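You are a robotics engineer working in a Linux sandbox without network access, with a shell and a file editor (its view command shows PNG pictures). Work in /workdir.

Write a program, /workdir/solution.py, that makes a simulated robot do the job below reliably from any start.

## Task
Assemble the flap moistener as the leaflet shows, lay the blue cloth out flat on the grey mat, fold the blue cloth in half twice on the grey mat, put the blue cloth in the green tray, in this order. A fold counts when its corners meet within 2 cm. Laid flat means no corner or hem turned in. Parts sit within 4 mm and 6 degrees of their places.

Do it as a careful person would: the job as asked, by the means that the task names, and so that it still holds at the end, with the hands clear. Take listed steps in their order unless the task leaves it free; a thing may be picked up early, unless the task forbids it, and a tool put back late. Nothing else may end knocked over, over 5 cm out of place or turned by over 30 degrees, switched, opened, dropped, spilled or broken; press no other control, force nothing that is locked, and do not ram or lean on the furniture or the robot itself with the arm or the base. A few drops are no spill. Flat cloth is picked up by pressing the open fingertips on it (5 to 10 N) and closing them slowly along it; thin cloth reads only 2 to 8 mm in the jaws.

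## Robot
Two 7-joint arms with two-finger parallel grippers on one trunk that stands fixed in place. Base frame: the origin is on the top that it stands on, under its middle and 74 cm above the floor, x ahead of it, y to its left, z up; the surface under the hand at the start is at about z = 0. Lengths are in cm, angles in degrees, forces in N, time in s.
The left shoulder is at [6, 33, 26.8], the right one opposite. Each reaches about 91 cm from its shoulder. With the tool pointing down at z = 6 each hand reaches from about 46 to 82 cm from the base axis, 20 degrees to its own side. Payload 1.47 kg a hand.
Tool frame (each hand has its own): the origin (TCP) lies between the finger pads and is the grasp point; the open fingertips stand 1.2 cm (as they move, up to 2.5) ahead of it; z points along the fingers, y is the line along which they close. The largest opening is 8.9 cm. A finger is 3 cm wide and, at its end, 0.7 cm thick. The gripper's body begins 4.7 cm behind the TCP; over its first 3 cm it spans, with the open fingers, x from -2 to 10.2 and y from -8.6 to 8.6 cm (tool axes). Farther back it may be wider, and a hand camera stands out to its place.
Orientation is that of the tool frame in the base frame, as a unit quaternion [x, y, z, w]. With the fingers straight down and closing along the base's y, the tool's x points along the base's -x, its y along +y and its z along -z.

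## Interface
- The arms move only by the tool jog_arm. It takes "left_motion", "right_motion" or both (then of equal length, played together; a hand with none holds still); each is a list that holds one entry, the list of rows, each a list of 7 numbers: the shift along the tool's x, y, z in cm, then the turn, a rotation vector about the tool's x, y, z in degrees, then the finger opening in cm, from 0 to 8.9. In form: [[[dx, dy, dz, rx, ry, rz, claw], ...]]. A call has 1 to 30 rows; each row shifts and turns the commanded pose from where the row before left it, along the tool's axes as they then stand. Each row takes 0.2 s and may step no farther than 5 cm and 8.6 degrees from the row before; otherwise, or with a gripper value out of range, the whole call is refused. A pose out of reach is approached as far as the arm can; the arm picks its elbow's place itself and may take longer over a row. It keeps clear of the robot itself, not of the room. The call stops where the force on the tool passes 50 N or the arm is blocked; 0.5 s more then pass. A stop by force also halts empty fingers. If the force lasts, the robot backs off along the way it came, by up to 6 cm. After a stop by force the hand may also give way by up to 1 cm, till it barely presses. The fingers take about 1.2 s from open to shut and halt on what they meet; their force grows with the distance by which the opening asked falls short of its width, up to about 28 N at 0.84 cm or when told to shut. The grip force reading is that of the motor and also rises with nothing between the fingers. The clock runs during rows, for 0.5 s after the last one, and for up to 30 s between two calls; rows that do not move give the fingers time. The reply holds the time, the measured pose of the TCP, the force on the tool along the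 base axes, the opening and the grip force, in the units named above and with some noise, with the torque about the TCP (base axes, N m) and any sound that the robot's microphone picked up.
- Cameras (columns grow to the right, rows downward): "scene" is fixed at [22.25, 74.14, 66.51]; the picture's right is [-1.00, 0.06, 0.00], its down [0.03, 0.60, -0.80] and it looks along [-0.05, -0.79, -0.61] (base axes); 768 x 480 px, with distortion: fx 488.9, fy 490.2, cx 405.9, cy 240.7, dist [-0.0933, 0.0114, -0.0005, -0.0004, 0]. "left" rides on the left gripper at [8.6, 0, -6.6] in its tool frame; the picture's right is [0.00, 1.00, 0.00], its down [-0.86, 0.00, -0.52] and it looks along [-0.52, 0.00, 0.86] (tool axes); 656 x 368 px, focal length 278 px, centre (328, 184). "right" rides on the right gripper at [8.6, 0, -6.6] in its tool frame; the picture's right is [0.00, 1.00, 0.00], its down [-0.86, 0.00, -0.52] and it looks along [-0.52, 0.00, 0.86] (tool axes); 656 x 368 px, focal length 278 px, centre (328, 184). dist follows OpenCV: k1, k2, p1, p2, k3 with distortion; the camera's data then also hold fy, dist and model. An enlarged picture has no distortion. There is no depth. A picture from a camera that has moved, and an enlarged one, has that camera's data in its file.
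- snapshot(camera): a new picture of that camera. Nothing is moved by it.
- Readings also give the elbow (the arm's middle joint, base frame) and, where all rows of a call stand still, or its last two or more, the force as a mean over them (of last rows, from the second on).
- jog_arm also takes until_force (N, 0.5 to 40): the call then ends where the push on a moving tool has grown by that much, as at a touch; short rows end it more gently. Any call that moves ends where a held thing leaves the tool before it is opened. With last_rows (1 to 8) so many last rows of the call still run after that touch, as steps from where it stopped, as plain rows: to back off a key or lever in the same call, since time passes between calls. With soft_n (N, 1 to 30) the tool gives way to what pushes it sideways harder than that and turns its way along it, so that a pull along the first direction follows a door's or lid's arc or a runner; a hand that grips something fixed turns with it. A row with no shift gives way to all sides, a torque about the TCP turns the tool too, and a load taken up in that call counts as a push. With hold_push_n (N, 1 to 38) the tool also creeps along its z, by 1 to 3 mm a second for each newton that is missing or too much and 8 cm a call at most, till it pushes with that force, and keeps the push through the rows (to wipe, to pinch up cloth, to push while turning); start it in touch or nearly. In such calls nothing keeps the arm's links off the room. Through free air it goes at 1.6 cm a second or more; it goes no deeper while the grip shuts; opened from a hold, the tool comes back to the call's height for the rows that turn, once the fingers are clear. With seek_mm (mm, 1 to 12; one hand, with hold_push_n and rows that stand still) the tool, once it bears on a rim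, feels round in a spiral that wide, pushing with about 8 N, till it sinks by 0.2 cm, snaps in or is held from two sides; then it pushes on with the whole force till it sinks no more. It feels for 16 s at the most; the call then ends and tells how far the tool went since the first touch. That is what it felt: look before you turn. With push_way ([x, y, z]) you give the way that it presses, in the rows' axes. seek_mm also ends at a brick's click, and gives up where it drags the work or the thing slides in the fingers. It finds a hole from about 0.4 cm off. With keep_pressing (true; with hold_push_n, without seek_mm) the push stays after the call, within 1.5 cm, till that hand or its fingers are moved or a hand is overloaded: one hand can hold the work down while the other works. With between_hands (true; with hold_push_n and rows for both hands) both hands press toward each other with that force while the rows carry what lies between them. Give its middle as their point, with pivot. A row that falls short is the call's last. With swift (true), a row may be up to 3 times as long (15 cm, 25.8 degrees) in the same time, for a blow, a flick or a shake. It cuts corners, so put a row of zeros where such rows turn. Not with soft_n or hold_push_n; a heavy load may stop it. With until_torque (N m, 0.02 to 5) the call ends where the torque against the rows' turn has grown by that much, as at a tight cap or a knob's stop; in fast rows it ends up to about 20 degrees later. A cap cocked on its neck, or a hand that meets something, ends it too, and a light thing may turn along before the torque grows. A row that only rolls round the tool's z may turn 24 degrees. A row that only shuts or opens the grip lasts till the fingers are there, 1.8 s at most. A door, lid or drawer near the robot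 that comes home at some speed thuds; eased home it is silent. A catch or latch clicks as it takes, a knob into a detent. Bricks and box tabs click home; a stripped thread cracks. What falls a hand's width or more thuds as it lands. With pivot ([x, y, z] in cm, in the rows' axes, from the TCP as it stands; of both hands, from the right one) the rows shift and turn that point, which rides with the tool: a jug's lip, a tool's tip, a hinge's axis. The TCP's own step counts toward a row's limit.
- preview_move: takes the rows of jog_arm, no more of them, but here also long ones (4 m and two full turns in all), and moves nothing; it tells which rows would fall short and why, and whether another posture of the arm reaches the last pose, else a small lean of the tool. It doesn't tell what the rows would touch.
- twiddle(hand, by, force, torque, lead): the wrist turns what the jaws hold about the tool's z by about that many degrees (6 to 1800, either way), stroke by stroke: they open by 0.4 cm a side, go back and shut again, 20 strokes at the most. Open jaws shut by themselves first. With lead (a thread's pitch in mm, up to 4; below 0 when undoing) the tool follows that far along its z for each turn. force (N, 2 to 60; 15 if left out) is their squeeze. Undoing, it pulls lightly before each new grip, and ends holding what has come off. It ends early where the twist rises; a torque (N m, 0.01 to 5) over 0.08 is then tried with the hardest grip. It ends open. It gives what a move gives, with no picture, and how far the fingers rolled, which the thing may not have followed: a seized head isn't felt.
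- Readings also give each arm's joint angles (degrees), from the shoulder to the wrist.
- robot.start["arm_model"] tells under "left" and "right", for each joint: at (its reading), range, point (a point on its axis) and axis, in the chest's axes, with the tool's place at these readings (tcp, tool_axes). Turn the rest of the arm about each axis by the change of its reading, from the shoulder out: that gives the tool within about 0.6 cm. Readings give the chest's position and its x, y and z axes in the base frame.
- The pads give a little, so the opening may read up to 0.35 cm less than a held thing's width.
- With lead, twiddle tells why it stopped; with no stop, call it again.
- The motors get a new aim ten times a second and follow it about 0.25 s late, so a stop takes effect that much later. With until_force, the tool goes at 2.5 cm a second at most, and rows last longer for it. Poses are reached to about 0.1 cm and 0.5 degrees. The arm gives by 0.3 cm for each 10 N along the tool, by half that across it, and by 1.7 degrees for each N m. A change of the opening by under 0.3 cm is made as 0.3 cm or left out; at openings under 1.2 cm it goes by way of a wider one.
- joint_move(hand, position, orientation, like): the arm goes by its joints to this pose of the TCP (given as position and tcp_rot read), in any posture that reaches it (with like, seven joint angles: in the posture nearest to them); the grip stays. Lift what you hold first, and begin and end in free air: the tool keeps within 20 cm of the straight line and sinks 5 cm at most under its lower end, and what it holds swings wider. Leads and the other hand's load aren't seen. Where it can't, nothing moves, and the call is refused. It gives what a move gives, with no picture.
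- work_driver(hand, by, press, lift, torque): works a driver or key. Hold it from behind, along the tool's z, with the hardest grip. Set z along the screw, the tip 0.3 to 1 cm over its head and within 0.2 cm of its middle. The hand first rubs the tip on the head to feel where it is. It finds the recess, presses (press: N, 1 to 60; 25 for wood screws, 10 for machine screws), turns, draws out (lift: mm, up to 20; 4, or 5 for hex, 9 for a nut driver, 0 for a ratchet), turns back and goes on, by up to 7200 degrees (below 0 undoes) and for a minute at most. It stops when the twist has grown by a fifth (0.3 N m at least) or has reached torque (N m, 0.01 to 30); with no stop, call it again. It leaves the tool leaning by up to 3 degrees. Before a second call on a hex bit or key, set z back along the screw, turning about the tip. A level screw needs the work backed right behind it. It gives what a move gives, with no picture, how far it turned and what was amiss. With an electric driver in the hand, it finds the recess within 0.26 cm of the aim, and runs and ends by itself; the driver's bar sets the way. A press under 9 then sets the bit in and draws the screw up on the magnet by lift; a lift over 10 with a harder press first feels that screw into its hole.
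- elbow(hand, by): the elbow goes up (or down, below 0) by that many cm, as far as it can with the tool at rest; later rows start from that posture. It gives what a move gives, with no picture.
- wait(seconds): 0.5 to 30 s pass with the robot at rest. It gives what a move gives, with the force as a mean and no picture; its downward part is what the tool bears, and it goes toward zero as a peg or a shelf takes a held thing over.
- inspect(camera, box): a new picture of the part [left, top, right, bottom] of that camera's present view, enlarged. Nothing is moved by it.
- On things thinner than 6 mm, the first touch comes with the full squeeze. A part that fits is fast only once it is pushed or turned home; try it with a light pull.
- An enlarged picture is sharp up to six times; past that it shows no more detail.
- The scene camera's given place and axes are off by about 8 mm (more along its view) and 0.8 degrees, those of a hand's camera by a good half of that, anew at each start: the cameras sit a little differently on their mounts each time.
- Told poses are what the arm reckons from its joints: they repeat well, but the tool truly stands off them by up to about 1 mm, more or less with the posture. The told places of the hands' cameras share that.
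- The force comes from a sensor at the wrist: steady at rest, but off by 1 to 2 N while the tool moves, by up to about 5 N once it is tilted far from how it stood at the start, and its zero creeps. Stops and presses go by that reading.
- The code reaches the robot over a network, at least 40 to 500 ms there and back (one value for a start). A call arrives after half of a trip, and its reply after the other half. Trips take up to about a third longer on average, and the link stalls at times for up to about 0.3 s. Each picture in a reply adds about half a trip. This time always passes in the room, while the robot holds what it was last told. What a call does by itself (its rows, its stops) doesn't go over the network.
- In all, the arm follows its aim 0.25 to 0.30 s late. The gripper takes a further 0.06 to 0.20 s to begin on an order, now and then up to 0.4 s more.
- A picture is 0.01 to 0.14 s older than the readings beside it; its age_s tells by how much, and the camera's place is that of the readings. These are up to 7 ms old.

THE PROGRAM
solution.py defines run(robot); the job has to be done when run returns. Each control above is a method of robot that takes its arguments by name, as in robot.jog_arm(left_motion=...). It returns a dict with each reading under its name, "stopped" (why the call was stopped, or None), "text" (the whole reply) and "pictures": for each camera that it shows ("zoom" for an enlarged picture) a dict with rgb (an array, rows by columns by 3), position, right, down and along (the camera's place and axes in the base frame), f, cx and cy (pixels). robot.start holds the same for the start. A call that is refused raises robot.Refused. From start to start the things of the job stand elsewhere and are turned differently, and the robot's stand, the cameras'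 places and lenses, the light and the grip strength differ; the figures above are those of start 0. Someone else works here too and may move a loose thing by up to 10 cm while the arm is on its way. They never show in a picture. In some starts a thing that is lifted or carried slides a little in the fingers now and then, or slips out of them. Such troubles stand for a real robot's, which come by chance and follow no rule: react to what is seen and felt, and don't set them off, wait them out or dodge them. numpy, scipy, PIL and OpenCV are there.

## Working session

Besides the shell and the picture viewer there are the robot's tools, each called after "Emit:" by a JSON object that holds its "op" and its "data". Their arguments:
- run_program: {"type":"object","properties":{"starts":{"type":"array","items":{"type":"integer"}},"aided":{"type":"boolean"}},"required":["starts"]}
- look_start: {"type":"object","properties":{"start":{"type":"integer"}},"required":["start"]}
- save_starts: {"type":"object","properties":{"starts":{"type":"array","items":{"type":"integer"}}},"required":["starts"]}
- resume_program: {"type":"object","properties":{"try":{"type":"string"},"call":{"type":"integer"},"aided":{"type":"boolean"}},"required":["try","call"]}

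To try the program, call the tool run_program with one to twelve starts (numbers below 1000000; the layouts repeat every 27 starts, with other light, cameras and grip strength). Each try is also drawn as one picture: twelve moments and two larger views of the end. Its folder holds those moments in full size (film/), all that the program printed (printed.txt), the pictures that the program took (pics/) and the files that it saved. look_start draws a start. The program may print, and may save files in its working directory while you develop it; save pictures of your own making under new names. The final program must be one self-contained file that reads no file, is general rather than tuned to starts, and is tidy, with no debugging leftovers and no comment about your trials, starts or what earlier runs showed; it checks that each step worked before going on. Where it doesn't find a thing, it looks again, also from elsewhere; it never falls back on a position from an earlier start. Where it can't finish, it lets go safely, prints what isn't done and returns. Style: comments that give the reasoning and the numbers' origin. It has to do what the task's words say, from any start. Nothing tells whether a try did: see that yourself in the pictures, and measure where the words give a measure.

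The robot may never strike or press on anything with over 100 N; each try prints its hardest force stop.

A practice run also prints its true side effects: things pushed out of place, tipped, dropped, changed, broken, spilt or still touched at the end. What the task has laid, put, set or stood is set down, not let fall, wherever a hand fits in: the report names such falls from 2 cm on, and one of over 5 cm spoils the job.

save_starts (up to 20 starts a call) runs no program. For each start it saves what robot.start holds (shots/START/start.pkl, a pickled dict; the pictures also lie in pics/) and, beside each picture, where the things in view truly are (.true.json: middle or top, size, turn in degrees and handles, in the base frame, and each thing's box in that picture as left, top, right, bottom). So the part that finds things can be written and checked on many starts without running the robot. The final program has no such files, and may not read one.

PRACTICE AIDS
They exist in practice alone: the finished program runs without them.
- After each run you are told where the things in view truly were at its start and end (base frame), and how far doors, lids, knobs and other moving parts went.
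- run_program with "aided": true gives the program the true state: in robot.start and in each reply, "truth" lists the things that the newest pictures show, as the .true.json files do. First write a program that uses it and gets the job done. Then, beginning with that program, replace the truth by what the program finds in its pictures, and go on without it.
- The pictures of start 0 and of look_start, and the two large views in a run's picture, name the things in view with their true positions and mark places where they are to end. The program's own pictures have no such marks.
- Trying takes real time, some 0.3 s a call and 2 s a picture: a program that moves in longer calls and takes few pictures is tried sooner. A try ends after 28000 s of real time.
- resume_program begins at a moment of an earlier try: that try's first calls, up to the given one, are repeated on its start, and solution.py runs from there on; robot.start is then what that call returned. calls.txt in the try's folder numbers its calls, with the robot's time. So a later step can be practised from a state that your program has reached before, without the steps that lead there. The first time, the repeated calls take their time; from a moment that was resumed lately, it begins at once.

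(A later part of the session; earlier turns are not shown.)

```bash
cd /workdir/dev; python3 tl.py 103 | cut -c1-1100; for s in 1 2 5 6 8 10 12 14 19 20 24 25; do echo -n "$s:$(tail -1 ../runs/103_start$s/spy.txt | cut -d' ' -f1-2) "; done; echo; grep -h "scatter" ../runs/103_*/log.txt | cut -c1-150
```

```text
103_start1 @185 21 TR 56 s34 TRI 69 s24 SQ 97 {1:pl,3:up} c c 97 {1:pl,3:un} c c 97 {1:pl,3:up} - s24 SQ! 96 {1:up,3:up} c c c 98 {1:up} c 99 {} sl 100 {3:up} HALVE@347 51 <m0.5 0.5/1.8> FOLD@367 26 <<m0.7 xy2.8>> K 26 <<m0.6 xy1.4>> ~1.4 CARRY@398 25 <<m0.6 xy2.5>> DRAW@405 25 <<m0.4 xy1.3>> ~0.8 [409 Done.]
103_start2 @178 26 TR 47 s36 TRI 47 s26 SQ 97 {1:pl} c 98 {} sl 99 {} [279 left arm cannot reach its aim] 51 s25 SQ 46 TR 36 TR 38 s35 TRI 40 s23 SQ 84 s26 SQ 98 {1:un} c c 98 {1:un} c 98 {1:un} c 98 {1:un} c 98 {1:un} c 98 {1:un} s24 SQ! 95 {1:up,2:up,3:up} c c c c 98 {} sl 100 {} c? sl 99 {} sl 100 {} HALVE@522 51 <m0.5 2.3/0.6> sl 51 <m0.4 2.2/0.5> FOLD@551 25 <<m0.5 xy3.7>> K 26 <<m0.9 xy2.1>> DRAW@569 26 <<m1.0 xy2.2>> ~1.7 sl 26 <<m0.9 xy2.2>> ~1.8 CARRY@596 27 <<m1.7 xy5.0>> ~4.3 [605 has been moved] 28 TR 25
103_start5 @129 22 TR 36 TR 47 s33 TRI 37 s20 SQ 65 - s22 SQ 72 s24 SQ 97 {1:pl} c c c 98 {} sl 99 {} HALVE@284 51 <m0.9 0.6/2.1> FOLD@302 25 <<m0.3 xy2.7>> K 25 <<m0.2 xy1.5>> ~1.1 CARRY@327 25 <<m0.9 xy2.9>> DRAW@334 24 <<m1.4 xy1.8>> ~1.6 [338 Done.]
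103_start6 @151 22 TR 43 s33 TRI 52 s20 SQ 48 s25 SQ 98 {1:up,3:pl} c c c 101 {} sl 102 {} HALVE@273 [273 is not to be seen] 51 <m1.2 0.9/2.5> sl 51 <m0.8 0.8/2.4> FOLD@312 25 <<m1.8 xy3.3>> TR 48 TR 40 TR 67 s37 TRI 65 s26 SQ 99 {1:pl,3:pl} c c 100 {} sl 101 {} HALVE@448 [448 is not to be seen] 52 <m1.5 3.0/0.8> s28 SQ 98 {3:un} c c 98 {3:un} c 98 {3:un} s23 SQ! 100 {0:pl,3:up} c c c 101 {} sl 102 {} HALVE@581 52 <m0.6 0.4/1.5> sl 51 <m0.3 0.4/1.6> [605 slipped out of the fingers] 50 <m0.5 0.4/1.5> sl 51 <m0.4 0.4/1.5> FOLD@637 27 <<m2.1 xy13.2>>
103_start8 @148 18 TR 64 s35 TRI 41 s22 SQ 70 s24 SQ 97 {1:pl,3:pl} c c 97 {3:pl} c 98 {3:pl} [297 cloth: stopped in row 3 (left ha] 99 {3:pl} c 99 {3:pl} c 99 {3:pl} c 99 {3:pl} sl 100 {3:pl} - TR 57 [384 left arm cannot reach its aim] 26 TR 31 TR 33 TR 46 s31 TRI 36 s21 SQ 68 s26 [519 cloth: stopped in row 3 (right h] 98 {1:pl} c c 99 {} sl 101 {} sl 101 {} c 101 {} HALVE@589 50 <m0.5 0.8/2.4> sl 50 <m0.4 0.8/2.3> FOLD@617 26 <<m1.1 xy2.4>> TR
103_start10 @131 19 TR 60 s37 TRI 46 s25 SQ 93 {0:pl} s25 SQ! 99 {1:pl} c c 99 {} sl 101 {} HALVE@236 51 <m0.4 0.7/0.8> FOLD@256 26 <<m0.5 xy2.3>> K 26 <<m0.5 xy2.2>> ~0.8 CARRY@281 25 <<m0.6 xy1.8>> ~0.9 [285 Done.]
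103_start12 @138 21 TR 64 [170 left arm cannot reach its aim] 30 TR 41 TR 41 TR 37 TR 41 s30 TRI 34 TR 31 TR 37 [324 cloth: stopped in row 3 (right h] 37 TR 43 s30 TRI 39 TR 38 TR 34 TR 39 TR 40 TR 31 TR 55 s31 TRI 65 s24 SQ 97 {1:un,3:pl} c c 97 {1:un} c 97 {1:un} s24 SQ! 98 {1:up} c 99 {} sl 101 {} HALVE@550 49 <m1.7 2.2/0.6> - TR 44 s37 TRI 39 s22 SQ 42 s23 SQ 44
103_start14 @165 25 TR 64 s34 TRI 37 TR 44 s31 TRI 47 s23 SQ 93 {1:un,3:pl} s24 SQ! 99 {1:up} c c 99 {} sl 101 {} HALVE@312 51 <m0.3 0.4/1.3> FOLD@333 26 <<m0.7 xy3.0>> TR 54 s30 TRI 35 [384 cloth: stopped in row 4 (left ha] 32 TR 39 TR 37 TR 38 TR 43 s34 TRI 46 s24 SQ 94 {0:pl,1:up,3:pl} s22 SQ! 96 {1:un,2:pl} c c c 97 {1:un} c 97 {1:un} s25 SQ! 98 {1:up} c c 99 {} sl 100 {} HALVE@600 51 <m0.8 0.5/1.2> FOLD@620 26 <<m0.5 xy1.9>> K 26 <<m0.5 xy1.7>> ~1.1 @log(SPY[0].n,
103_start19 @144 20 TR 76 s35 TRI 67 s24 SQ 97 {1:pl,3:pl} c c c 86 s24 SQ 98 {2:pl,3:pl} c c c 98 {3:pl} c 98 {} sl 101 {} HALVE@288 51 <m0.4 0.5/0.8> FOLD@308 26 <<m1.4 xy2.5>> K 26 <<m1.4 xy1.9>> DRAW@326 26 <<m1.4 xy1.9>> ~2.0 TR 47 s32 TRI 40 s24 SQ 82 s23 SQ 99 {1:pl} c 99 {} sl 100 {} HALVE@425 51 <m0.7 0.6/1.8> FOLD@444 25 <<m1.0 xy2.6>> K 25 <<m1.0 xy3.3>> ~2.2 TR 44 TR 38 TR 49 s34 TRI 59 s24 SQ 92 {0:pl,1:pl} c c 94 {1:pl} c 94 {1:pl} c 94 {1:pl} sl 98 {1:pl} c 98 {1:pl} c 97 {1:pl} HALVE@596 51 <m1.4 3.0/1.7> [615 left arm cannot reach its aim] 26 <<m2.0 xy16.6>> TR 47
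103_start20 @168 27 TR 57 s35 TRI 48 s24 SQ 96 {0:pl} c 97 {} sl 100 {} HALVE@259 51 <m1.7 2.8/1.6> TR 43 TR 42 s30 TRI 67 s23 SQ 99 {1:pl,2:pl,3:pl} c c c 100 {} sl 102 {3:pl} c 101 {} HALVE@391 51 <m0.3 0.6/0.7> FOLD@408 26 <<m1.2 xy0.8>> K 26 <<m1.1 xy1.2>> ~1.7 sl 27 <<m1.4 xy1.2>> ~2.0 TR 36 s37 TRI 48 s23 SQ 48 s24 SQ 49 s19 SQ 49 TR 33 TR 37 s36 TRI 49 s24 SQ 96 {} c 96 {} sl 98 {} HALVE@628 52 <m2.0 1.5/3.1>
103_start24 @147 22 TR 67 s35 TRI 48 s22 SQ 73 s23 SQ 99 {1:pl,3:pl} c c 100 {3:pl} c 100 {3:pl} sl 101 {3:pl} HALVE@270 51 <m0.5 1.4/1.1> FOLD@288 25 <<m0.4 xy2.0>> K 26 <<m0.6 xy0.8>> DRAW@305 26 <<m0.6 xy0.7>> ~1.4 [310 hands have no room for the cloth] 25 <<m0.5 xy0.7>> ~1.2 [316 hands have no room for the cloth] 25 <<m0.5 xy0.7>> ~1.2 [323 hands have no room for the cloth] 25 <<m0.5 xy0.7>> ~1.2 [329 hands have no room for the cloth] 25 <<m0.5 xy0.7>> ~1.2 [335 hands have no room for the cloth] 25 <<m0.6 xy0.7>> ~1.2 [341 hands have no room for the cloth] 25 <<m0.6 xy0.7>> ~1.3 [347 hands have no room for the cloth] 25 <<m0.6 xy0.7>> ~1.2 [353 hands have no room for the cloth] 25 <<m0.6 xy0.7>> ~1.2 [359 hands have no room for the cloth] 25 <<m0.5 xy0.7>> ~1.2 [365 hands have no room for the cloth] 25 <<m0.5 xy0.7>> ~1.2 [371 hands have no room for the cloth] 25 <<m0.5 xy0.7>> ~1.2 [377 hands have no room for the cloth] 25 <<m0.6 xy0.7>> ~1.2 [383 hands have no room for the cloth] 25 <<m0.5 xy0.7>> ~1.2 [389 hands have no room for the cloth] 25 <<m0.5 xy0.7>> ~1.2 [395 hands hav
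103_start25 @111 23 TR 65 s33 TRI 25 TR 41 s32 TRI 44 s25 SQ 44 s24 SQ 93 {1:pl,2:pl,3:un} s23 [255 left arm cannot reach its aim] 16 [279 left arm cannot reach its aim] 22 TR 40 TR 30 TR 39 TR 49 s29 TRI 70 s24 SQ 96 {1:pl,2:pl,3:un} c c c 97 {1:pl,3:un} c c 97 {1:pl,3:un} s24 SQ! 98 {0:pl,1:up,3:up} c c c 99 {} sl 102 {} HALVE@488 51 <m1.2 2.0/2.7> sl 51 <m0.6 2.0/3.0> FOLD@512 27 <<m1.8 xy18.1>> TR 37 TR 39 TR 57 s36 TRI 43 s21 SQ 86 [607 left arm cannot reach its aim] 44 TR 58
1:409 1688 2:640 3358 5:338 1756 6:640 3041 8:640 2938 10:285 1260 12:640 3366 14:640 3254 19:640 3186 20:640 3579 24:640 5030 25:640 3611 
380 scatter 1.4 top [-0.82 -0.6 ] true (-0.1 -1.1 z0.2) (-0.3 -0.9 z0.2) (-0.3 -0.1 z1.1) (-1.3 -0.6 z1.5) 
407 scatter 0.8 top [-0.18 -0.81] true (-0.1 -0.2 z0.5) (-0.1 -0.6 z0.5) (-0.6 0.0 z1.6) (-0.6 -1.3 z2.1) 
269 scatter 0.8 top [-0.55  0.07] true (0.1 0.1 z0.1) (-0.5 -2.0 z0.1) (-1.1 -1.8 z0.1) (-0.9 0.0 z1.1) 
283 scatter 0.9 top [-0.11 -0.15] true (0.1 -0.0 z0.5) (-0.3 -1.8 z0.5) (-0.7 -1.4 z0.5) (-0.5 -0.3 z1.6) 
632 scatter 1.1 top [-1.1  -0.13] true (-0.4 -0.0 z0.1) (-0.4 -1.5 z0.1) (-0.0 -1.0 z0.4) (-1.4 -0.1 z0.5) 
329 scatter 2.0 top [-0.55 -0.04] true (-1.9 -0.5 z0.1) (-1.3 -0.1 z0.2) (-0.0 -0.1 z0.6) (-1.4 -1.3 z0.7) 
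458 scatter 2.2 top [-1.01 -0.43] true (-1.8 -3.5 z0.1) (-0.5 -1.8 z0.1) (-1.4 -0.4 z1.2) (-0.7 -0.3 z1.4) 
573 scatter 1.7 top [-1.24 -1.75] true (-1.5 0.1 z0.1) (-0.7 -0.7 z0.6) (-0.2 -0.6 z0.8) (-1.6 -2.1 z1.7) 
583 scatter 1.8 top [-1.61 -1.97] true (-1.3 0.1 z0.1) (-0.5 -0.7 z0.6) (-0.1 -0.6 z0.8) (-1.4 -2.1 z1.7) 
601 scatter 4.3 top [-2.4  -4.37] true (-2.2 -0.2 z1.2) (-1.9 -2.1 z2.3) (-0.8 -3.0 z2.8) (-1.3 -5.1 z2.9) 
418 scatter 1.7 top [-0.42 -0.7 ] true (-1.6 -0.7 z0.1) (-1.2 -1.0 z0.1) (-0.3 -0.4 z0.6) (-0.7 -0.7 z1.0) 
433 scatter 2.0 top [-0.65 -0.04] true (-1.4 -0.5 z0.1) (-1.2 -0.8 z0.1) (-0.3 -0.3 z0.6) (-0.6 -0.7 z0.9) 
308 scatter 1.4 top [-0.48 -1.55] true (-0.6 -1.1 z0.6) (-0.4 -1.4 z0.6) (-0.7 -1.6 z1.0) (-0.8 -0.9 z1.8) 
314 scatter 1.2 top [-0.42 -1.5 ] true (-0.4 -1.0 z0.6) (-0.1 -1.3 z0.6) (-0.4 -1.5 z1.0) (-0.5 -0.8 z1.8) 
321 scatter 1.2 top [-0.41 -1.5 ] true (-0.4 -0.9 z0.6) (-0.1 -1.3 z0.6) (-0.4 -1.4 z1.0) (-0.6 -0.7 z1.8) 
327 scatter 1.2 top [-0.4  -1.37] true (-0.4 -1.0 z0.6) (-0.1 -1.3 z0.6) (-0.4 -1.5 z1.0) (-0.6 -0.8 z1.8) 
333 scatter 1.2 top [-0.4  -1.37] true (-0.4 -1.0 z0.6) (-0.1 -1.3 z0.6) (-0.4 -1.4 z1.0) (-0.5 -0.7 z1.8) 
339 scatter 1.2 top [-0.42 -1.5 ] true (-0.3 -1.0 z0.6) (-0.1 -1.3 z0.6) (-0.4 -1.5 z1.0) (-0.5 -0.8 z1.8) 
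345 scatter 1.3 top [-0.4  -1.37] true (-0.4 -1.0 z0.6) (-0.1 -1.3 z0.6) (-0.4 -1.5 z1.0) (-0.5 -0.8 z1.8) 
351 scatter 1.2 top [-0.4  -1.37] true (-0.4 -1.0 z0.6) (-0.1 -1.3 z0.6) (-0.4 -1.5 z1.0) (-0.5 -0.8 z1.8) 
357 scatter 1.2 top [-0.4  -1.37] true (-0.4 -1.0 z0.6) (-0.1 -1.3 z0.6) (-0.4 -1.5 z1.0) (-0.5 -0.8 z1.8) 
363 scatter 1.2 top [-0.4  -1.37] true (-0.4 -1.0 z0.6) (-0.1 -1.3 z0.6) (-0.4 -1.5 z1.0) (-0.5 -0.8 z1.8) 
369 scatter 1.2 top [-0.39 -1.31] true (-0.3 -1.0 z0.6) (-0.1 -1.3 z0.6) (-0.4 -1.5 z1.0) (-0.5 -0.8 z1.8) 
375 scatter 1.2 top [-0.4  -1.37] true (-0.4 -1.0 z0.6) (-0.1 -1.3 z0.6) (-0.5 -1.5 z1.0) (-0.6 -0.8 z1.8) 
381 scatter 1.2 top [-0.4  -1.37] true (-0.4 -1.0 z0.6) (-0.1 -1.3 z0.6) (-0.4 -1.5 z1.0) (-0.5 -0.8 z1.8) 
387 scatter 1.2 top [-0.4  -1.37] true (-0.4 -1.0 z0.6) (-0.1 -1.3 z0.6) (-0.4 -1.5 z1.0) (-0.5 -0.8 z1.8) 
393 scatter 1.2 top [-0.4  -1.37] true (-0.3 -1.0 z0.6) (-0.1 -1.3 z0.6) (-0.4 -1.5 z1.0) (-0.5 -0.8 z1.8) 
399 scatter 1.3 top [-0.4  -1.37] true (-0.4 -1.0 z0.6) (-0.1 -1.3 z0.6) (-0.4 -1.5 z1.0) (-0.6 -0.8 z1.8) 
405 scatter 1.2 top [-0.4  -1.37] true (-0.4 -1.0 z0.6) (-0.1 -1.3 z0.6) (-0.4 -1.5 z1.0) (-0.6 -0.8 z1.8) 
411 scatter 1.2 top [-0.4  -1.37] true (-0.4 -1.0 z0.6) (-0.1 -1.3 z0.6) (-0.4 -1.5 z1.0) (-0.6 -0.8 z1.8) 
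417 scatter 1.1 top [-0.39 -1.32] true (-0.3 -1.0 z0.6) (-0.1 -1.3 z0.6) (-0.4 -1.5 z1.0) (-0.5 -0.8 z1.8) 
423 scatter 1.2 top [-0.42 -1.5 ] true (-0.4 -1.0 z0.6) (-0.1 -1.3 z0.6) (-0.4 -1.5 z1.0) (-0.5 -0.8 z1.8) 
429 scatter 1.2 top [-0.4  -1.37] true (-0.4 -1.0 z0.6) (-0.1 -1.3 z0.6) (-0.4 -1.5 z1.0) (-0.6 -0.7 z1.8) 
435 scatter 1.2 top [-0.4  -1.37] true (-0.4 -1.0 z0.6) (-0.1 -1.3 z0.6) (-0.4 -1.5 z1.0) (-0.6 -0.8 z1.8) 
441 scatter 1.2 top [-0.4  -1.37] true (-0.4 -1.0 z0.6) (-0.1 -1.3 z0.6) (-0.4 -1.5 z1.0) (-0.5 -0.8 z1.8) 
447 scatter 1.2 top [-0.4  -1.37] true (-0.4 -1.0 z0.6) (-0.1 -1.3 z0.6) (-0.4 -1.5 z1.0) (-0.5 -0.8 z1.8) 
453 scatter 1.2 top [-0.39 -1.32] true (-0.4 -0.9 z0.6) (-0.1 -1.3 z0.6) (-0.4 -1.4 z1.0) (-0.6 -0.7 z1.8) 
459 scatter 1.2 top [-0.4  -1.37] true (-0.4 -1.0 z0.6) (-0.1 -1.3 z0.6) (-0.4 -1.5 z1.0) (-0.6 -0.8 z1.8) 
465 scatter 1.2 top [-0.4  -1.37] true (-0.3 -1.0 z0.6) (-0.1 -1.3 z0.6) (-0.4 -1.5 z1.0) (-0.5 -0.8 z1.8) 
471 scatter 1.2 top [-0.4  -1.37] true (-0.4 -1.0 z0.6) (-0.1 -1.3 z0.6) (-0.4 -1.5 z1.0) (-0.5 -0.8 z1.8) 
477 scatter 1.2 top [-0.42 -1.5 ] true (-0.3 -1.0 z0.6) (-0.1 -1.3 z0.6) (-0.4 -1.5 z1.0) (-0.5 -0.8 z1.8) 
483 scatter 1.2 top [-0.4  -1.37] true (-0.3 -1.0 z0.6) (-0.1 -1.3 z0.6) (-0.4 -1.5 z1.0) (-0.5 -0.8 z1.8) 
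489 scatter 1.2 top [-0.42 -1.5 ] true (-0.4 -1.0 z0.6) (-0.1 -1.3 z0.6) (-0.4 -1.5 z1.0) (-0.6 -0.8 z1.8) 
495 scatter 1.2 top [-0.4  -1.37] true (-0.4 -1.0 z0.6) (-0.1 -1.3 z0.6) (-0.4 -1.5 z1.0) (-0.5 -0.8 z1.8) 
501 scatter 1.2 top [-0.4  -1.37] true (-0.4 -1.0 z0.6) (-0.1 -1.3 z0.6) (-0.4 -1.5 z1.0) (-0.5 -0.8 z1.8) 
507 scatter 1.2 top [-0.42 -1.5 ] true (-0.4 -1.0 z0.6) (-0.1 -1.3 z0.6) (-0.4 -1.5 z1.0) (-0.5 -0.8 z1.8) 
513 scatter 1.2 top [-0.4  -1.37] true (-0.4 -1.0 z0.6) (-0.1 -1.3 z0.6) (-0.4 -1.5 z1.0) (-0.5 -0.8 z1.8) 
519 scatter 1.2 top [-0.4  -1.37] true (-0.4 -1.0 z0.6) (-0.1 -1.3 z0.6) (-0.4 -1.5 z1.0) (-0.5 -0.8 z1.8) 
525 scatter 1.2 top [-0.4  -1.37] true (-0.4 -0.9 z0.6) (-0.1 -1.2 z0.6) (-0.4 -1.4 z1.0) (-0.5 -0.7 z1.8) 
531 scatter 1.2 top [-0.4  -1.37] true (-0.4 -1.0 z0.6) (-0.1 -1.3 z0.6) (-0.4 -1.5 z1.0) (-0.5 -0.8 z1.8) 
537 scatter 1.2 top [-0.4  -1.37] true (-0.4 -1.0 z0.6) (-0.1 -1.3 z0.6) (-0.4 -1.5 z1.0) (-0.5 -0.8 z1.8) 
543 scatter 1.2 top [-0.41 -1.45] true (-0.4 -1.0 z0.6) (-0.1 -1.3 z0.6) (-0.4 -1.5 z1.0) (-0.5 -0.8 z1.8) 
549 scatter 1.2 top [-0.4  -1.37] true (-0.4 -1.0 z0.6) (-0.1 -1.3 z0.6) (-0.5 -1.5 z1.0) (-0.6 -0.8 z1.8) 
555 scatter 1.2 top [-0.39 -1.36] true (-0.4 -1.0 z0.6) (-0.1 -1.3 z0.6) (-0.4 -1.5 z1.0) (-0.6 -0.7 z1.8) 
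561 scatter 1.2 top [-0.4  -1.37] true (-0.3 -1.0 z0.6) (-0.1 -1.3 z0.6) (-0.4 -1.5 z1.0) (-0.5 -0.8 z1.8) 
567 scatter 1.2 top [-0.39 -1.36] true (-0.3 -1.0 z0.6) (-0.1 -1.3 z0.6) (-0.4 -1.5 z1.0) (-0.5 -0.7 z1.8) 
573 scatter 1.2 top [-0.4  -1.37] true (-0.4 -1.0 z0.6) (-0.1 -1.3 z0.6) (-0.4 -1.5 z1.0) (-0.6 -0.7 z1.8) 
579 scatter 1.2 top [-0.4  -1.37] true (-0.4 -1.0 z0.6) (-0.1 -1.3 z0.6) (-0.4 -1.5 z1.0) (-0.5 -0.8 z1.8) 
585 scatter 1.2 top [-0.4  -1.37] true (-0.4 -1.0 z0.6) (-0.1 -1.3 z0.6) (-0.4 -1.5 z1.0) (-0.5 -0.8 z1.8) 
591 scatter 1.2 top [-0.41 -1.5 ] true (-0.4 -1.0 z0.6) (-0.1 -1.3 z0.6) (-0.4 -1.5 z1.0) (-0.5 -0.7 z1.8) 
597 scatter 1.2 top [-0.39 -1.36] true (-0.4 -1.0 z0.6) (-0.1 -1.3 z0.6) (-0.4 -1.5 z1.0) (-0.5 -0.8 z1.8) 
603 scatter 1.2 top [-0.42 -1.5 ] true (-0.3 -1.0 z0.6) (-0.1 -1.3 z0.6) (-0.4 -1.5 z1.0) (-0.5 -0.8 z1.8) 
609 scatter 1.2 top [-0.42 -1.5 ] true (-0.4 -1.0 z0.6) (-0.1 -1.3 z0.6) (-0.4 -1.5 z1.0) (-0.6 -0.8 z1.8) 
615 scatter 1.2 top [-0.42 -1.5 ] true (-0.4 -1.0 z0.6) (-0.1 -1.3 z0.6) (-0.4 -1.5 z1.0) (-0.6 -0.8 z1.8) 
621 scatter 1.2 top [-0.39 -1.36] true (-0.4 -1.0 z0.6) (-0.1 -1.3 z0.6) (-0.4 -1.5 z1.0) (-0.5 -0.8 z1.8) 
627 scatter 1.2 top [-0.4  -1.37] true (-0.4 -1.0 z0.6) (-0.1 -1.3 z0.6) (-0.4 -1.5 z1.0) (-0.5 -0.8 z1.8) 
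633 scatter 1.2 top [-0.4  -1.37] true (-0.4 -1.0 z0.6) (-0.1 -1.3 z0.6) (-0.5 -1.5 z1.0) (-0.6 -0.8 z1.8) 
639 scatter 1.1 top [-0.41 -1.45] true (-0.4 -1.0 z0.6) (-0.1 -1.3 z0.6) (-0.4 -1.5 z1.0) (-0.6 -0.8 z1.8) 
315 scatter 1.1 top [-0.26 -1.06] true (-0.9 0.1 z0.3) (0.1 -0.6 z0.7) (-0.1 0.2 z0.9) (-0.6 -1.2 z1.5) 
336 scatter 1.6 top [-0.01 -1.5 ] true (-1.1 -0.7 z0.5) (-0.1 -1.2 z0.6) (-0.3 0.2 z0.7) (-0.2 -1.6 z1.7) 
```

```bash
cd /workdir; f(){ echo "== $1 @$2"; awk -v a=$(($2-2)) -v b=$2 '$1>=a && $1<=b' runs/103_start$1/spy.txt | sed -e 's/ f\[[^]]*\]//g' -e 's/jog_arm//' -e 's/, /,/g' | cut -c1-330; }; f 2 279; f 8 384; f 12 170; f 19 615; f 25 255; f 25 279; f 25 607
```

```text
== 2 @279
277 1171 572.5  {'hold_push_n': 9} R14 p[30.36,15.93,2.63] o0.27 q[53,31,10,109,-9,39,-18] stops so far: 1
278 1188 576.9  {} L16 p[40.53,36.86,28.48] o0.27 q[-117,37,121,121,-18,88,-76] R16 p[39.78,13.08,27.79] o0.27 q[44,19,11,84,-4,77,-33] stops so far: 1
279 1213 583.5  {} L26 p[28.93,33.82,4.36] o0.27 q[-155,28,142,175,-32,32,-71] R26 p[28.08,9.76,2.87] o0.27 q[51,21,11,125,-7,33,-22] left hand out of reach,approached as far as the arm can: row 26 (row 26: the arm would meet the robot's body; short by 1.5 cm and 0.0 degrees) stops so far: 1
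== 8 @384
382 1570 800.0  {} L1 p[10.71,5.96,28.12] o0.2 q[89,-41,-6,142,-4,78,-5] R1 p[10.6,-23.98,28.08] o0.32 q[39,-83,7,156,8,107,-46] stops so far: 1,the hardest at 50 N
383 1573 801.0 elbow {'by': 25} L0 p[10.72,5.95,28.12] o0.2 q[89,-41,-6,142,-4,78,-5] left hand out of reach,approached as far as the arm can: row 1 stops so far: 1,the hardest at 50 N
384 1580 803.1  {'until_force': 2.5} L11 p[10.67,8.76,28.21] o0.2 q[89,-47,-7,145,-5,81,-4] R11 p[10.59,-26.23,28.06] o0.32 q[41,-87,3,156,4,110,-46] right hand out of reach,approached as far as the arm can: row 7 (row 7: the arm would meet the robot's body; short by 0.4 cm and 0.0 degrees) stops so far: 1,the hardest at 50 N
== 12 @170
168 684 336.6  {} L4 p[17.7,9.87,28.07] o0.27 q[55,-44,6,144,4,79,-36] R4 p[15.48,-20.36,28.25] o0.24 q[-87,74,161,152,-18,100,-1]
169 691 338.7  {} L2 p[10.99,6.18,28.01] o0.27 q[57,-43,16,143,10,79,-22] R2 p[11.08,-24.21,28.24] o0.24 q[-87,84,169,155,-11,109,-1]
170 701 341.1  {'until_force': 2.5} L10 p[10.99,8.55,28.04] o0.27 q[58,-48,14,145,10,81,-23] R10 p[11.03,-26.29,28.26] o0.24 q[-104,86,173,155,-6,110,-17] right hand out of reach,approached as far as the arm can: row 6 (row 6: the arm would meet the robot's body; short by 0.4 cm and 0.0 degrees)
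== 19 @615
613 3054 1384.0  {} L6 p[36.68,-0.38,4.39] o1.48 q[33,45,24,87,-21,91,63] R6 p[26.05,-0.57,4.48] o1.51 q[-44,-33,102,167,-32,-36,148]
614 3060 1385.9  {} L4 p[37.49,-2.16,7.12] o1.48 q[34,46,24,80,-21,96,62] R4 p[24.83,-1.84,7.31] o1.51 q[-30,-43,82,168,-57,-38,170]
615 3062 1387.1  {} L3 p[37.25,-1.65,10.13] o1.48 q[27,31,28,98,-18,81,60] R3 p[25.02,-1.69,8.91] o1.51 q[15,-12,32,162,-78,-4,173] right hand out of reach,approached as far as the arm can: row 2 (row 2: the arm can't take that pose from this posture; short by 1.4 cm and 5.0 degrees)
== 25 @255
253 1331 557.5  {} L12 p[5.91,-17.03,32.51] o0.29 q[58,-18,28,127,14,41,34] R12 p[21.04,-33.09,32.49] o0.24 q[-10,-68,14,146,0,100,40]
254 1337 559.1  {'until_force': 2.5} L21 p[5.31,-16.39,32.45] o0.29 q[59,-19,28,128,15,41,34] R21 p[21.73,-33.71,32.44] o0.24 q[-11,-66,14,146,-1,99,39] stopped in row 4 (left hand): the force on the tool changed by as much as was asked; the commanded pose now lies on the row's line,as far along as the tool got
255 1343 561.1  {} L24 p[5.35,-16.76,32.4] o0.29 q[58,-17,29,125,13,44,36] R24 p[21.79,-33.22,31.15] o0.24 q[-10,-67,15,148,0,97,40] left hand out of reach,approached as far as the arm can: row 2 (row 2: the arm would meet the other arm; short by 1.3 cm and 5.0 degrees)
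== 25 @279
277 1449 622.7  {'until_force': 3} L11 p[-0.28,-14.92,2.97] o2.97 q[66,31,33,114,-22,51,13] stopped in row 10 (left hand): the force on the tool changed by as much as was asked; the commanded pose now lies on the row's line,as far along as the tool got
278 1450  snapshot {'camera': 'left'}
279 1457 625.2  {'hold_push_n': 9} L11 p[0.23,-15.16,2.95] o1.47 q[65,31,33,114,-22,51,13] left hand out of reach,approached as far as the arm can: row 6 (row 6: the arm would meet the robot's body; short by 0.0 cm and 0.0 degrees)
== 25 @607
605 3395 1484.3  {'hold_push_n': 9} L11 p[10.97,-12.11,2.64] o0.2 q[41,23,40,131,-28,33,10]
606 3408 1487.2  {'hold_push_n': 9} R11 p[27.89,3.05,2.79] o0.24 q[15,18,38,136,-4,32,71]
607 3421 1489.7  {} L19 p[10.91,-11.62,14.4] o0.2 q[38,4,51,129,-22,50,-12] R19 p[27.54,0.55,15.59] o0.24 q[-42,33,105,135,-37,60,74] left hand out of reach,approached as far as the arm can: row 5 (row 5: the arm would meet the other arm; short by 1.5 cm and 7.0 degrees)
```

```bash
cd /workdir; sed -n 84,300p src/c_robot.py
```

```text
                best = (room, q)
            if best[0] >= enough - abs(swing) / 40 or (q is None and dist(p[:2], arm.base) > 30):
                break
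        return best

    # ---- calls ----

    def take(self, reply):
        for arm in self.arms.values():
            arm.read(reply)
        return reply

    def raise_elbow(self, arm):
        with contextlib.suppress(self.robot.Refused):
            self.take(self.robot.elbow(hand=arm.name, by=25))

    def mind_elbow(self, arm, path):
        """How many of these rows may be run before the elbow's place has to be checked again.

        The robot picks that place without regard to the wall, and lets it wander by up to
        0.6 cm a row and 7 cm a call. So near the wall it is raised to its place every few rows.
        """
        def rooms(q):
            found = []
            for p, r, _ in path:
                near = arm.follow(p, r, q)
                q = q if near is None else near
                found.append(self.elbow_room(arm, arm.spheres(q, 0.0)))
            return np.array(found)

        room, upright = rooms(arm.q), arm.posture(arm.p, arm.r)
        if room.min() < 7 and upright is not None and rooms(upright).min() > room.min() + 1:
            self.raise_elbow(arm)
            room = rooms(arm.q)
        if room[:2].min() < min(self.elbow_room(arm, arm.spheres(arm.q, 0.0)) - 0.2, 0.3):
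            arm.halts += [path[0][:2]] * 2
            raise Trouble(f"the {arm.name} elbow would touch the wall")
        tight = np.flatnonzero(room < np.minimum(1 + 0.6 * np.arange(len(path)), 7))
        return max(tight[0], 2) if len(tight) else len(path)

    def jog(self, paths, **options):
        """Lead one or both hands through {arm: [(position, axes, opening), ...]}.

        Returns why the robot stopped, or None; raises Trouble where an arm fell short.
        """
        count = max(map(len, paths.values()))
        paths = {arm: path + path[-1:] * (count - len(path)) for arm, path in paths.items()}
        while any(paths.values()):
            count, motions = 30, {}
            for arm, path in paths.items() if "hold_push_n" not in options else ():
                safe = self.mind_elbow(arm, path[:30])
                count = count if options else min(count, safe)
            for arm, path in paths.items():
                rows = []
                for p, r, claw in path[:count]:
                    rows.append([*(arm.aim_r.T @ (p - arm.aim_p)).tolist(),
                                 *rotvec(arm.aim_r.T @ r).tolist(), float(claw)])
                    arm.aim_p, arm.aim_r, arm.claw = p, r, claw
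                motions[arm.name + "_motion"] = [rows]
            try:
                reply = self.take(self.robot.jog_arm(**motions, **options))
            except self.robot.Refused as refusal:
                for arm in paths:
                    arm.aim_p, arm.aim_r = arm.p, arm.r
                raise Trouble(f"a move was refused: {refusal}") from None
            short = "out of reach" in reply["text"]
            astray = [arm for arm in paths if dist(arm.aim_p, arm.p) > 0.7]
            for arm in paths:
                if short or arm in astray or reply["stopped"] or "hold_push_n" in options:
                    arm.aim_p, arm.aim_r = arm.p, arm.r
            if reply["stopped"]:
                return reply["stopped"]
            if short and astray:
                astray[0].halts += [(astray[0].p, astray[0].r), paths[astray[0]][-1][:2]]
                raise Trouble(f"the {astray[0].name} arm cannot reach its aim")
            paths = {arm: path[count:] for arm, path in paths.items()}
        return None

    @staticmethod
    def line(start, end, step=4.0, count=None):
        """Poses along the straight way between two (position, axes, opening)."""
        (p0, r0, c0), (p1, r1, c1) = start, end
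        swing = rotvec(r0.T @ r1)
        count = count or int(max(1, np.ceil(dist(p0, p1) / step),
                                 np.ceil(np.linalg.norm(swing) / 8.0)))
        return [(p0 + (np.asarray(p1) - p0) * s, r0 @ from_rotvec(swing * s), c0 + (c1 - c0) * s)
                for s in np.arange(1, count + 1) / count]

    def move(self, arm, p=None, r=None, claw=None, step=4.0, **options):
        """Go straight to a pose; what is left out stays as it is."""
        claw = arm.claw if claw is None else claw
        end = (arm.aim_p if p is None else np.asarray(p, float),
               arm.aim_r if r is None else r, claw)
        return self.jog({arm: self.line((arm.aim_p, arm.aim_r, claw), end, step)}, **options)

    def move_both(self, stations, step=3.0, **options):
        """Lead hands in step through stations, each {arm: (position, axes, opening)}."""
        now = {arm: (arm.aim_p, arm.aim_r, arm.claw) for arm in stations[0]}
        paths = {arm: [] for arm in now}
        for station in stations:
            count = max(len(self.line(now[arm], station[arm], step)) for arm in now)
            for arm in now:
                paths[arm] += self.line(now[arm], station[arm], count=count)
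            now = station
        return self.jog(paths, **options)

    def settle(self, arm, p, r, within=0.03):
        """Trim the pose until the joints report it: a plain move may end 1 mm and 0.5 deg off."""
        for _ in range(3):
            if dist(arm.p, p) < within and np.linalg.norm(rotvec(arm.r.T @ r)) < 0.3:
                break
            arm.aim_p, arm.aim_r = arm.p, arm.r
            self.move(arm, p, r)

    def repose(self, arm, q):
        """Bring the arm into posture q by its joints."""
        p, r = arm.pose(q)
        try:
            self.take(self.robot.joint_move(
                hand=arm.name, position=p.tolist(), like=q.tolist(),
                orientation=Rotation.from_matrix(r).as_quat().tolist()))
        except self.robot.Refused as refusal:
            raise Trouble(f"the {arm.name} arm cannot change its posture: {refusal}") from None
        arm.aim_p, arm.aim_r = (p, r) if dist(p, arm.p) < 0.5 else (arm.p, arm.r)

    # ---- ways through the room ----

    def sweep(self, arm, q0, q1):
        """Postures from q0 to q1, so close together that each is one row from the last."""
        count = 1
        while True:
            qs = np.linspace(q0, q1, count + 1)
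            poses = [arm.pose(q) for q in qs]
            worst = max(max(dist(a[0], b[0]) / 4.2, np.linalg.norm(rotvec(a[1].T @ b[1])) / 7.8)
                        for a, b in zip(poses, poses[1:]))
            if worst <= 1:
                return list(qs[1:])
            count = max(count + 1, int(count * worst))

    def climb(self, arm, q, height, drift):
        """Postures that take the tool up to this height, or None.

        Close to the robot it also drifts forward, out from under the shoulders.
        """
        p, r = arm.pose(q)
        top, qs = at(p[:2] + (drift * (p[0] < 22), 0), max(height, p[2])), [q]
        if dist(p, top) > 0.2:
            for point in np.linspace(p, top, int(np.ceil(dist(p, top) / 4)) + 1)[1:]:
                qs.append(arm.follow(point, r, qs[-1]))
                if qs[-1] is None:
                    return None
        return qs

    def route(self, arm, goal, opening, other, skip=(), load=()):
        """Postures of the lowest safe way, up, across by the joints and down; or None."""
        def room(q):
            return self.clearance(arm, q, opening, skip, other, load)

        start = (arm.posture(arm.aim_p, arm.aim_r) if abs(arm.q[2]) > FAR_SWUNG else
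                 arm.follow(arm.aim_p, arm.aim_r, arm.q))
        start = arm.q if start is None else start
        if gap(arm.spheres(goal, opening)[arm.first[2]:], other) < 0.5 or room(goal) < -1.0:
            return None
        # Close to its ends the way may be as tight as they are, but it never digs in deeper.
        at_start, at_goal = min(room(start) - 0.5, 2.0), min(room(goal) - 0.5, 2.0)
        tightest = min(at_start + 0.3, at_goal + 0.3, -0.5)
        low = min(arm.p[2], arm.pose(goal)[0][2])
        best, heights = (-1.2, None), [h for h in (7, 9, 11, 14, 18, 24, 31, 38, 45) if h > low + 1]
        for drift, height in itertools.product((0, 12), [low] + heights):
            rise, fall = (self.climb(arm, q, height, drift) for q in (start, goal))
            if rise is None or fall is None:
                continue
            rising, falling = min(map(room, rise)), min(map(room, fall))
            upright = min(rising - at_start, falling - at_goal)
            if min(rising, falling) < tightest or upright <= best[0]:
                continue
            for across in self.crossings(arm, rise[-1], fall[-1]):
                if min(arm.pose(q)[0][2] for q in across) < min(height - 1.0, 14):
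                    continue
                spare = min(upright, min(map(room, across)) - max(min(at_start, at_goal), 1.0))
                if spare > best[0]:
                    best = (spare, rise[1:] + across + fall[-2::-1])
                if spare >= 0:
                    return best[1]
        return best[1]

    def crossings(self, arm, q0, q1):
        """Ways between two postures: direct, then bowed outward round the mast or the base."""
        middle = (q0 + q1) / 2
        p, r = arm.pose(middle)
        p[2] = max(p[2], min(arm.pose(q)[0][2] for q in (q0, q1)))
        out = at(unit(p[:2] - arm.base), 0)
        for shift in (0 * out, 6 * out, -6 * out, 12 * out, np.array([12.0, 0, 0])):
            via = arm.follow(p + shift, r, middle)
            if via is not None:
                yield self.sweep(arm, q0, via) + self.sweep(arm, via, q1)

    def fixed_bulk(self, arm):
        """The spheres of an arm that others must go round: an idle arm makes way but its base."""
        return self.bulk(arm) if arm.busy else self.trunks[arm]

    def make_way(self, arm, spheres, always=False):
        """Swing an idle arm aside, unless it is well clear of these spheres already."""
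        def aside(q, enough):
            """The shoulder cannot get far, but its bulge can be turned away."""
            _, shoulder, rest = np.split(self.bulk(arm, q), arm.first[2:4])
            return min(gap(rest, spheres), enough) + 5 * min(gap(shoulder[1:], spheres) - 3.0, 0)

        if arm.busy or (aside(arm.q, 8) == 8 and not always):
            return
        other, parks = self.bulk(self.other(arm)), []
        for bearing, radius in itertools.product(range(-135, 136, 15), (30, 40)):
            pose = at(arm.base + radius * way(bearing), 36), hand_down(bearing)
            q = arm.posture(*pose)
            if self.clearance(arm, q, FULL_OPEN, (), other) > 2.5:
                parks.append((aside(q, 12) - np.abs(q - arm.q)[:4].max() / 30, q, pose))
        for _, q, pose in sorted(parks, key=lambda park: -park[0]):
```

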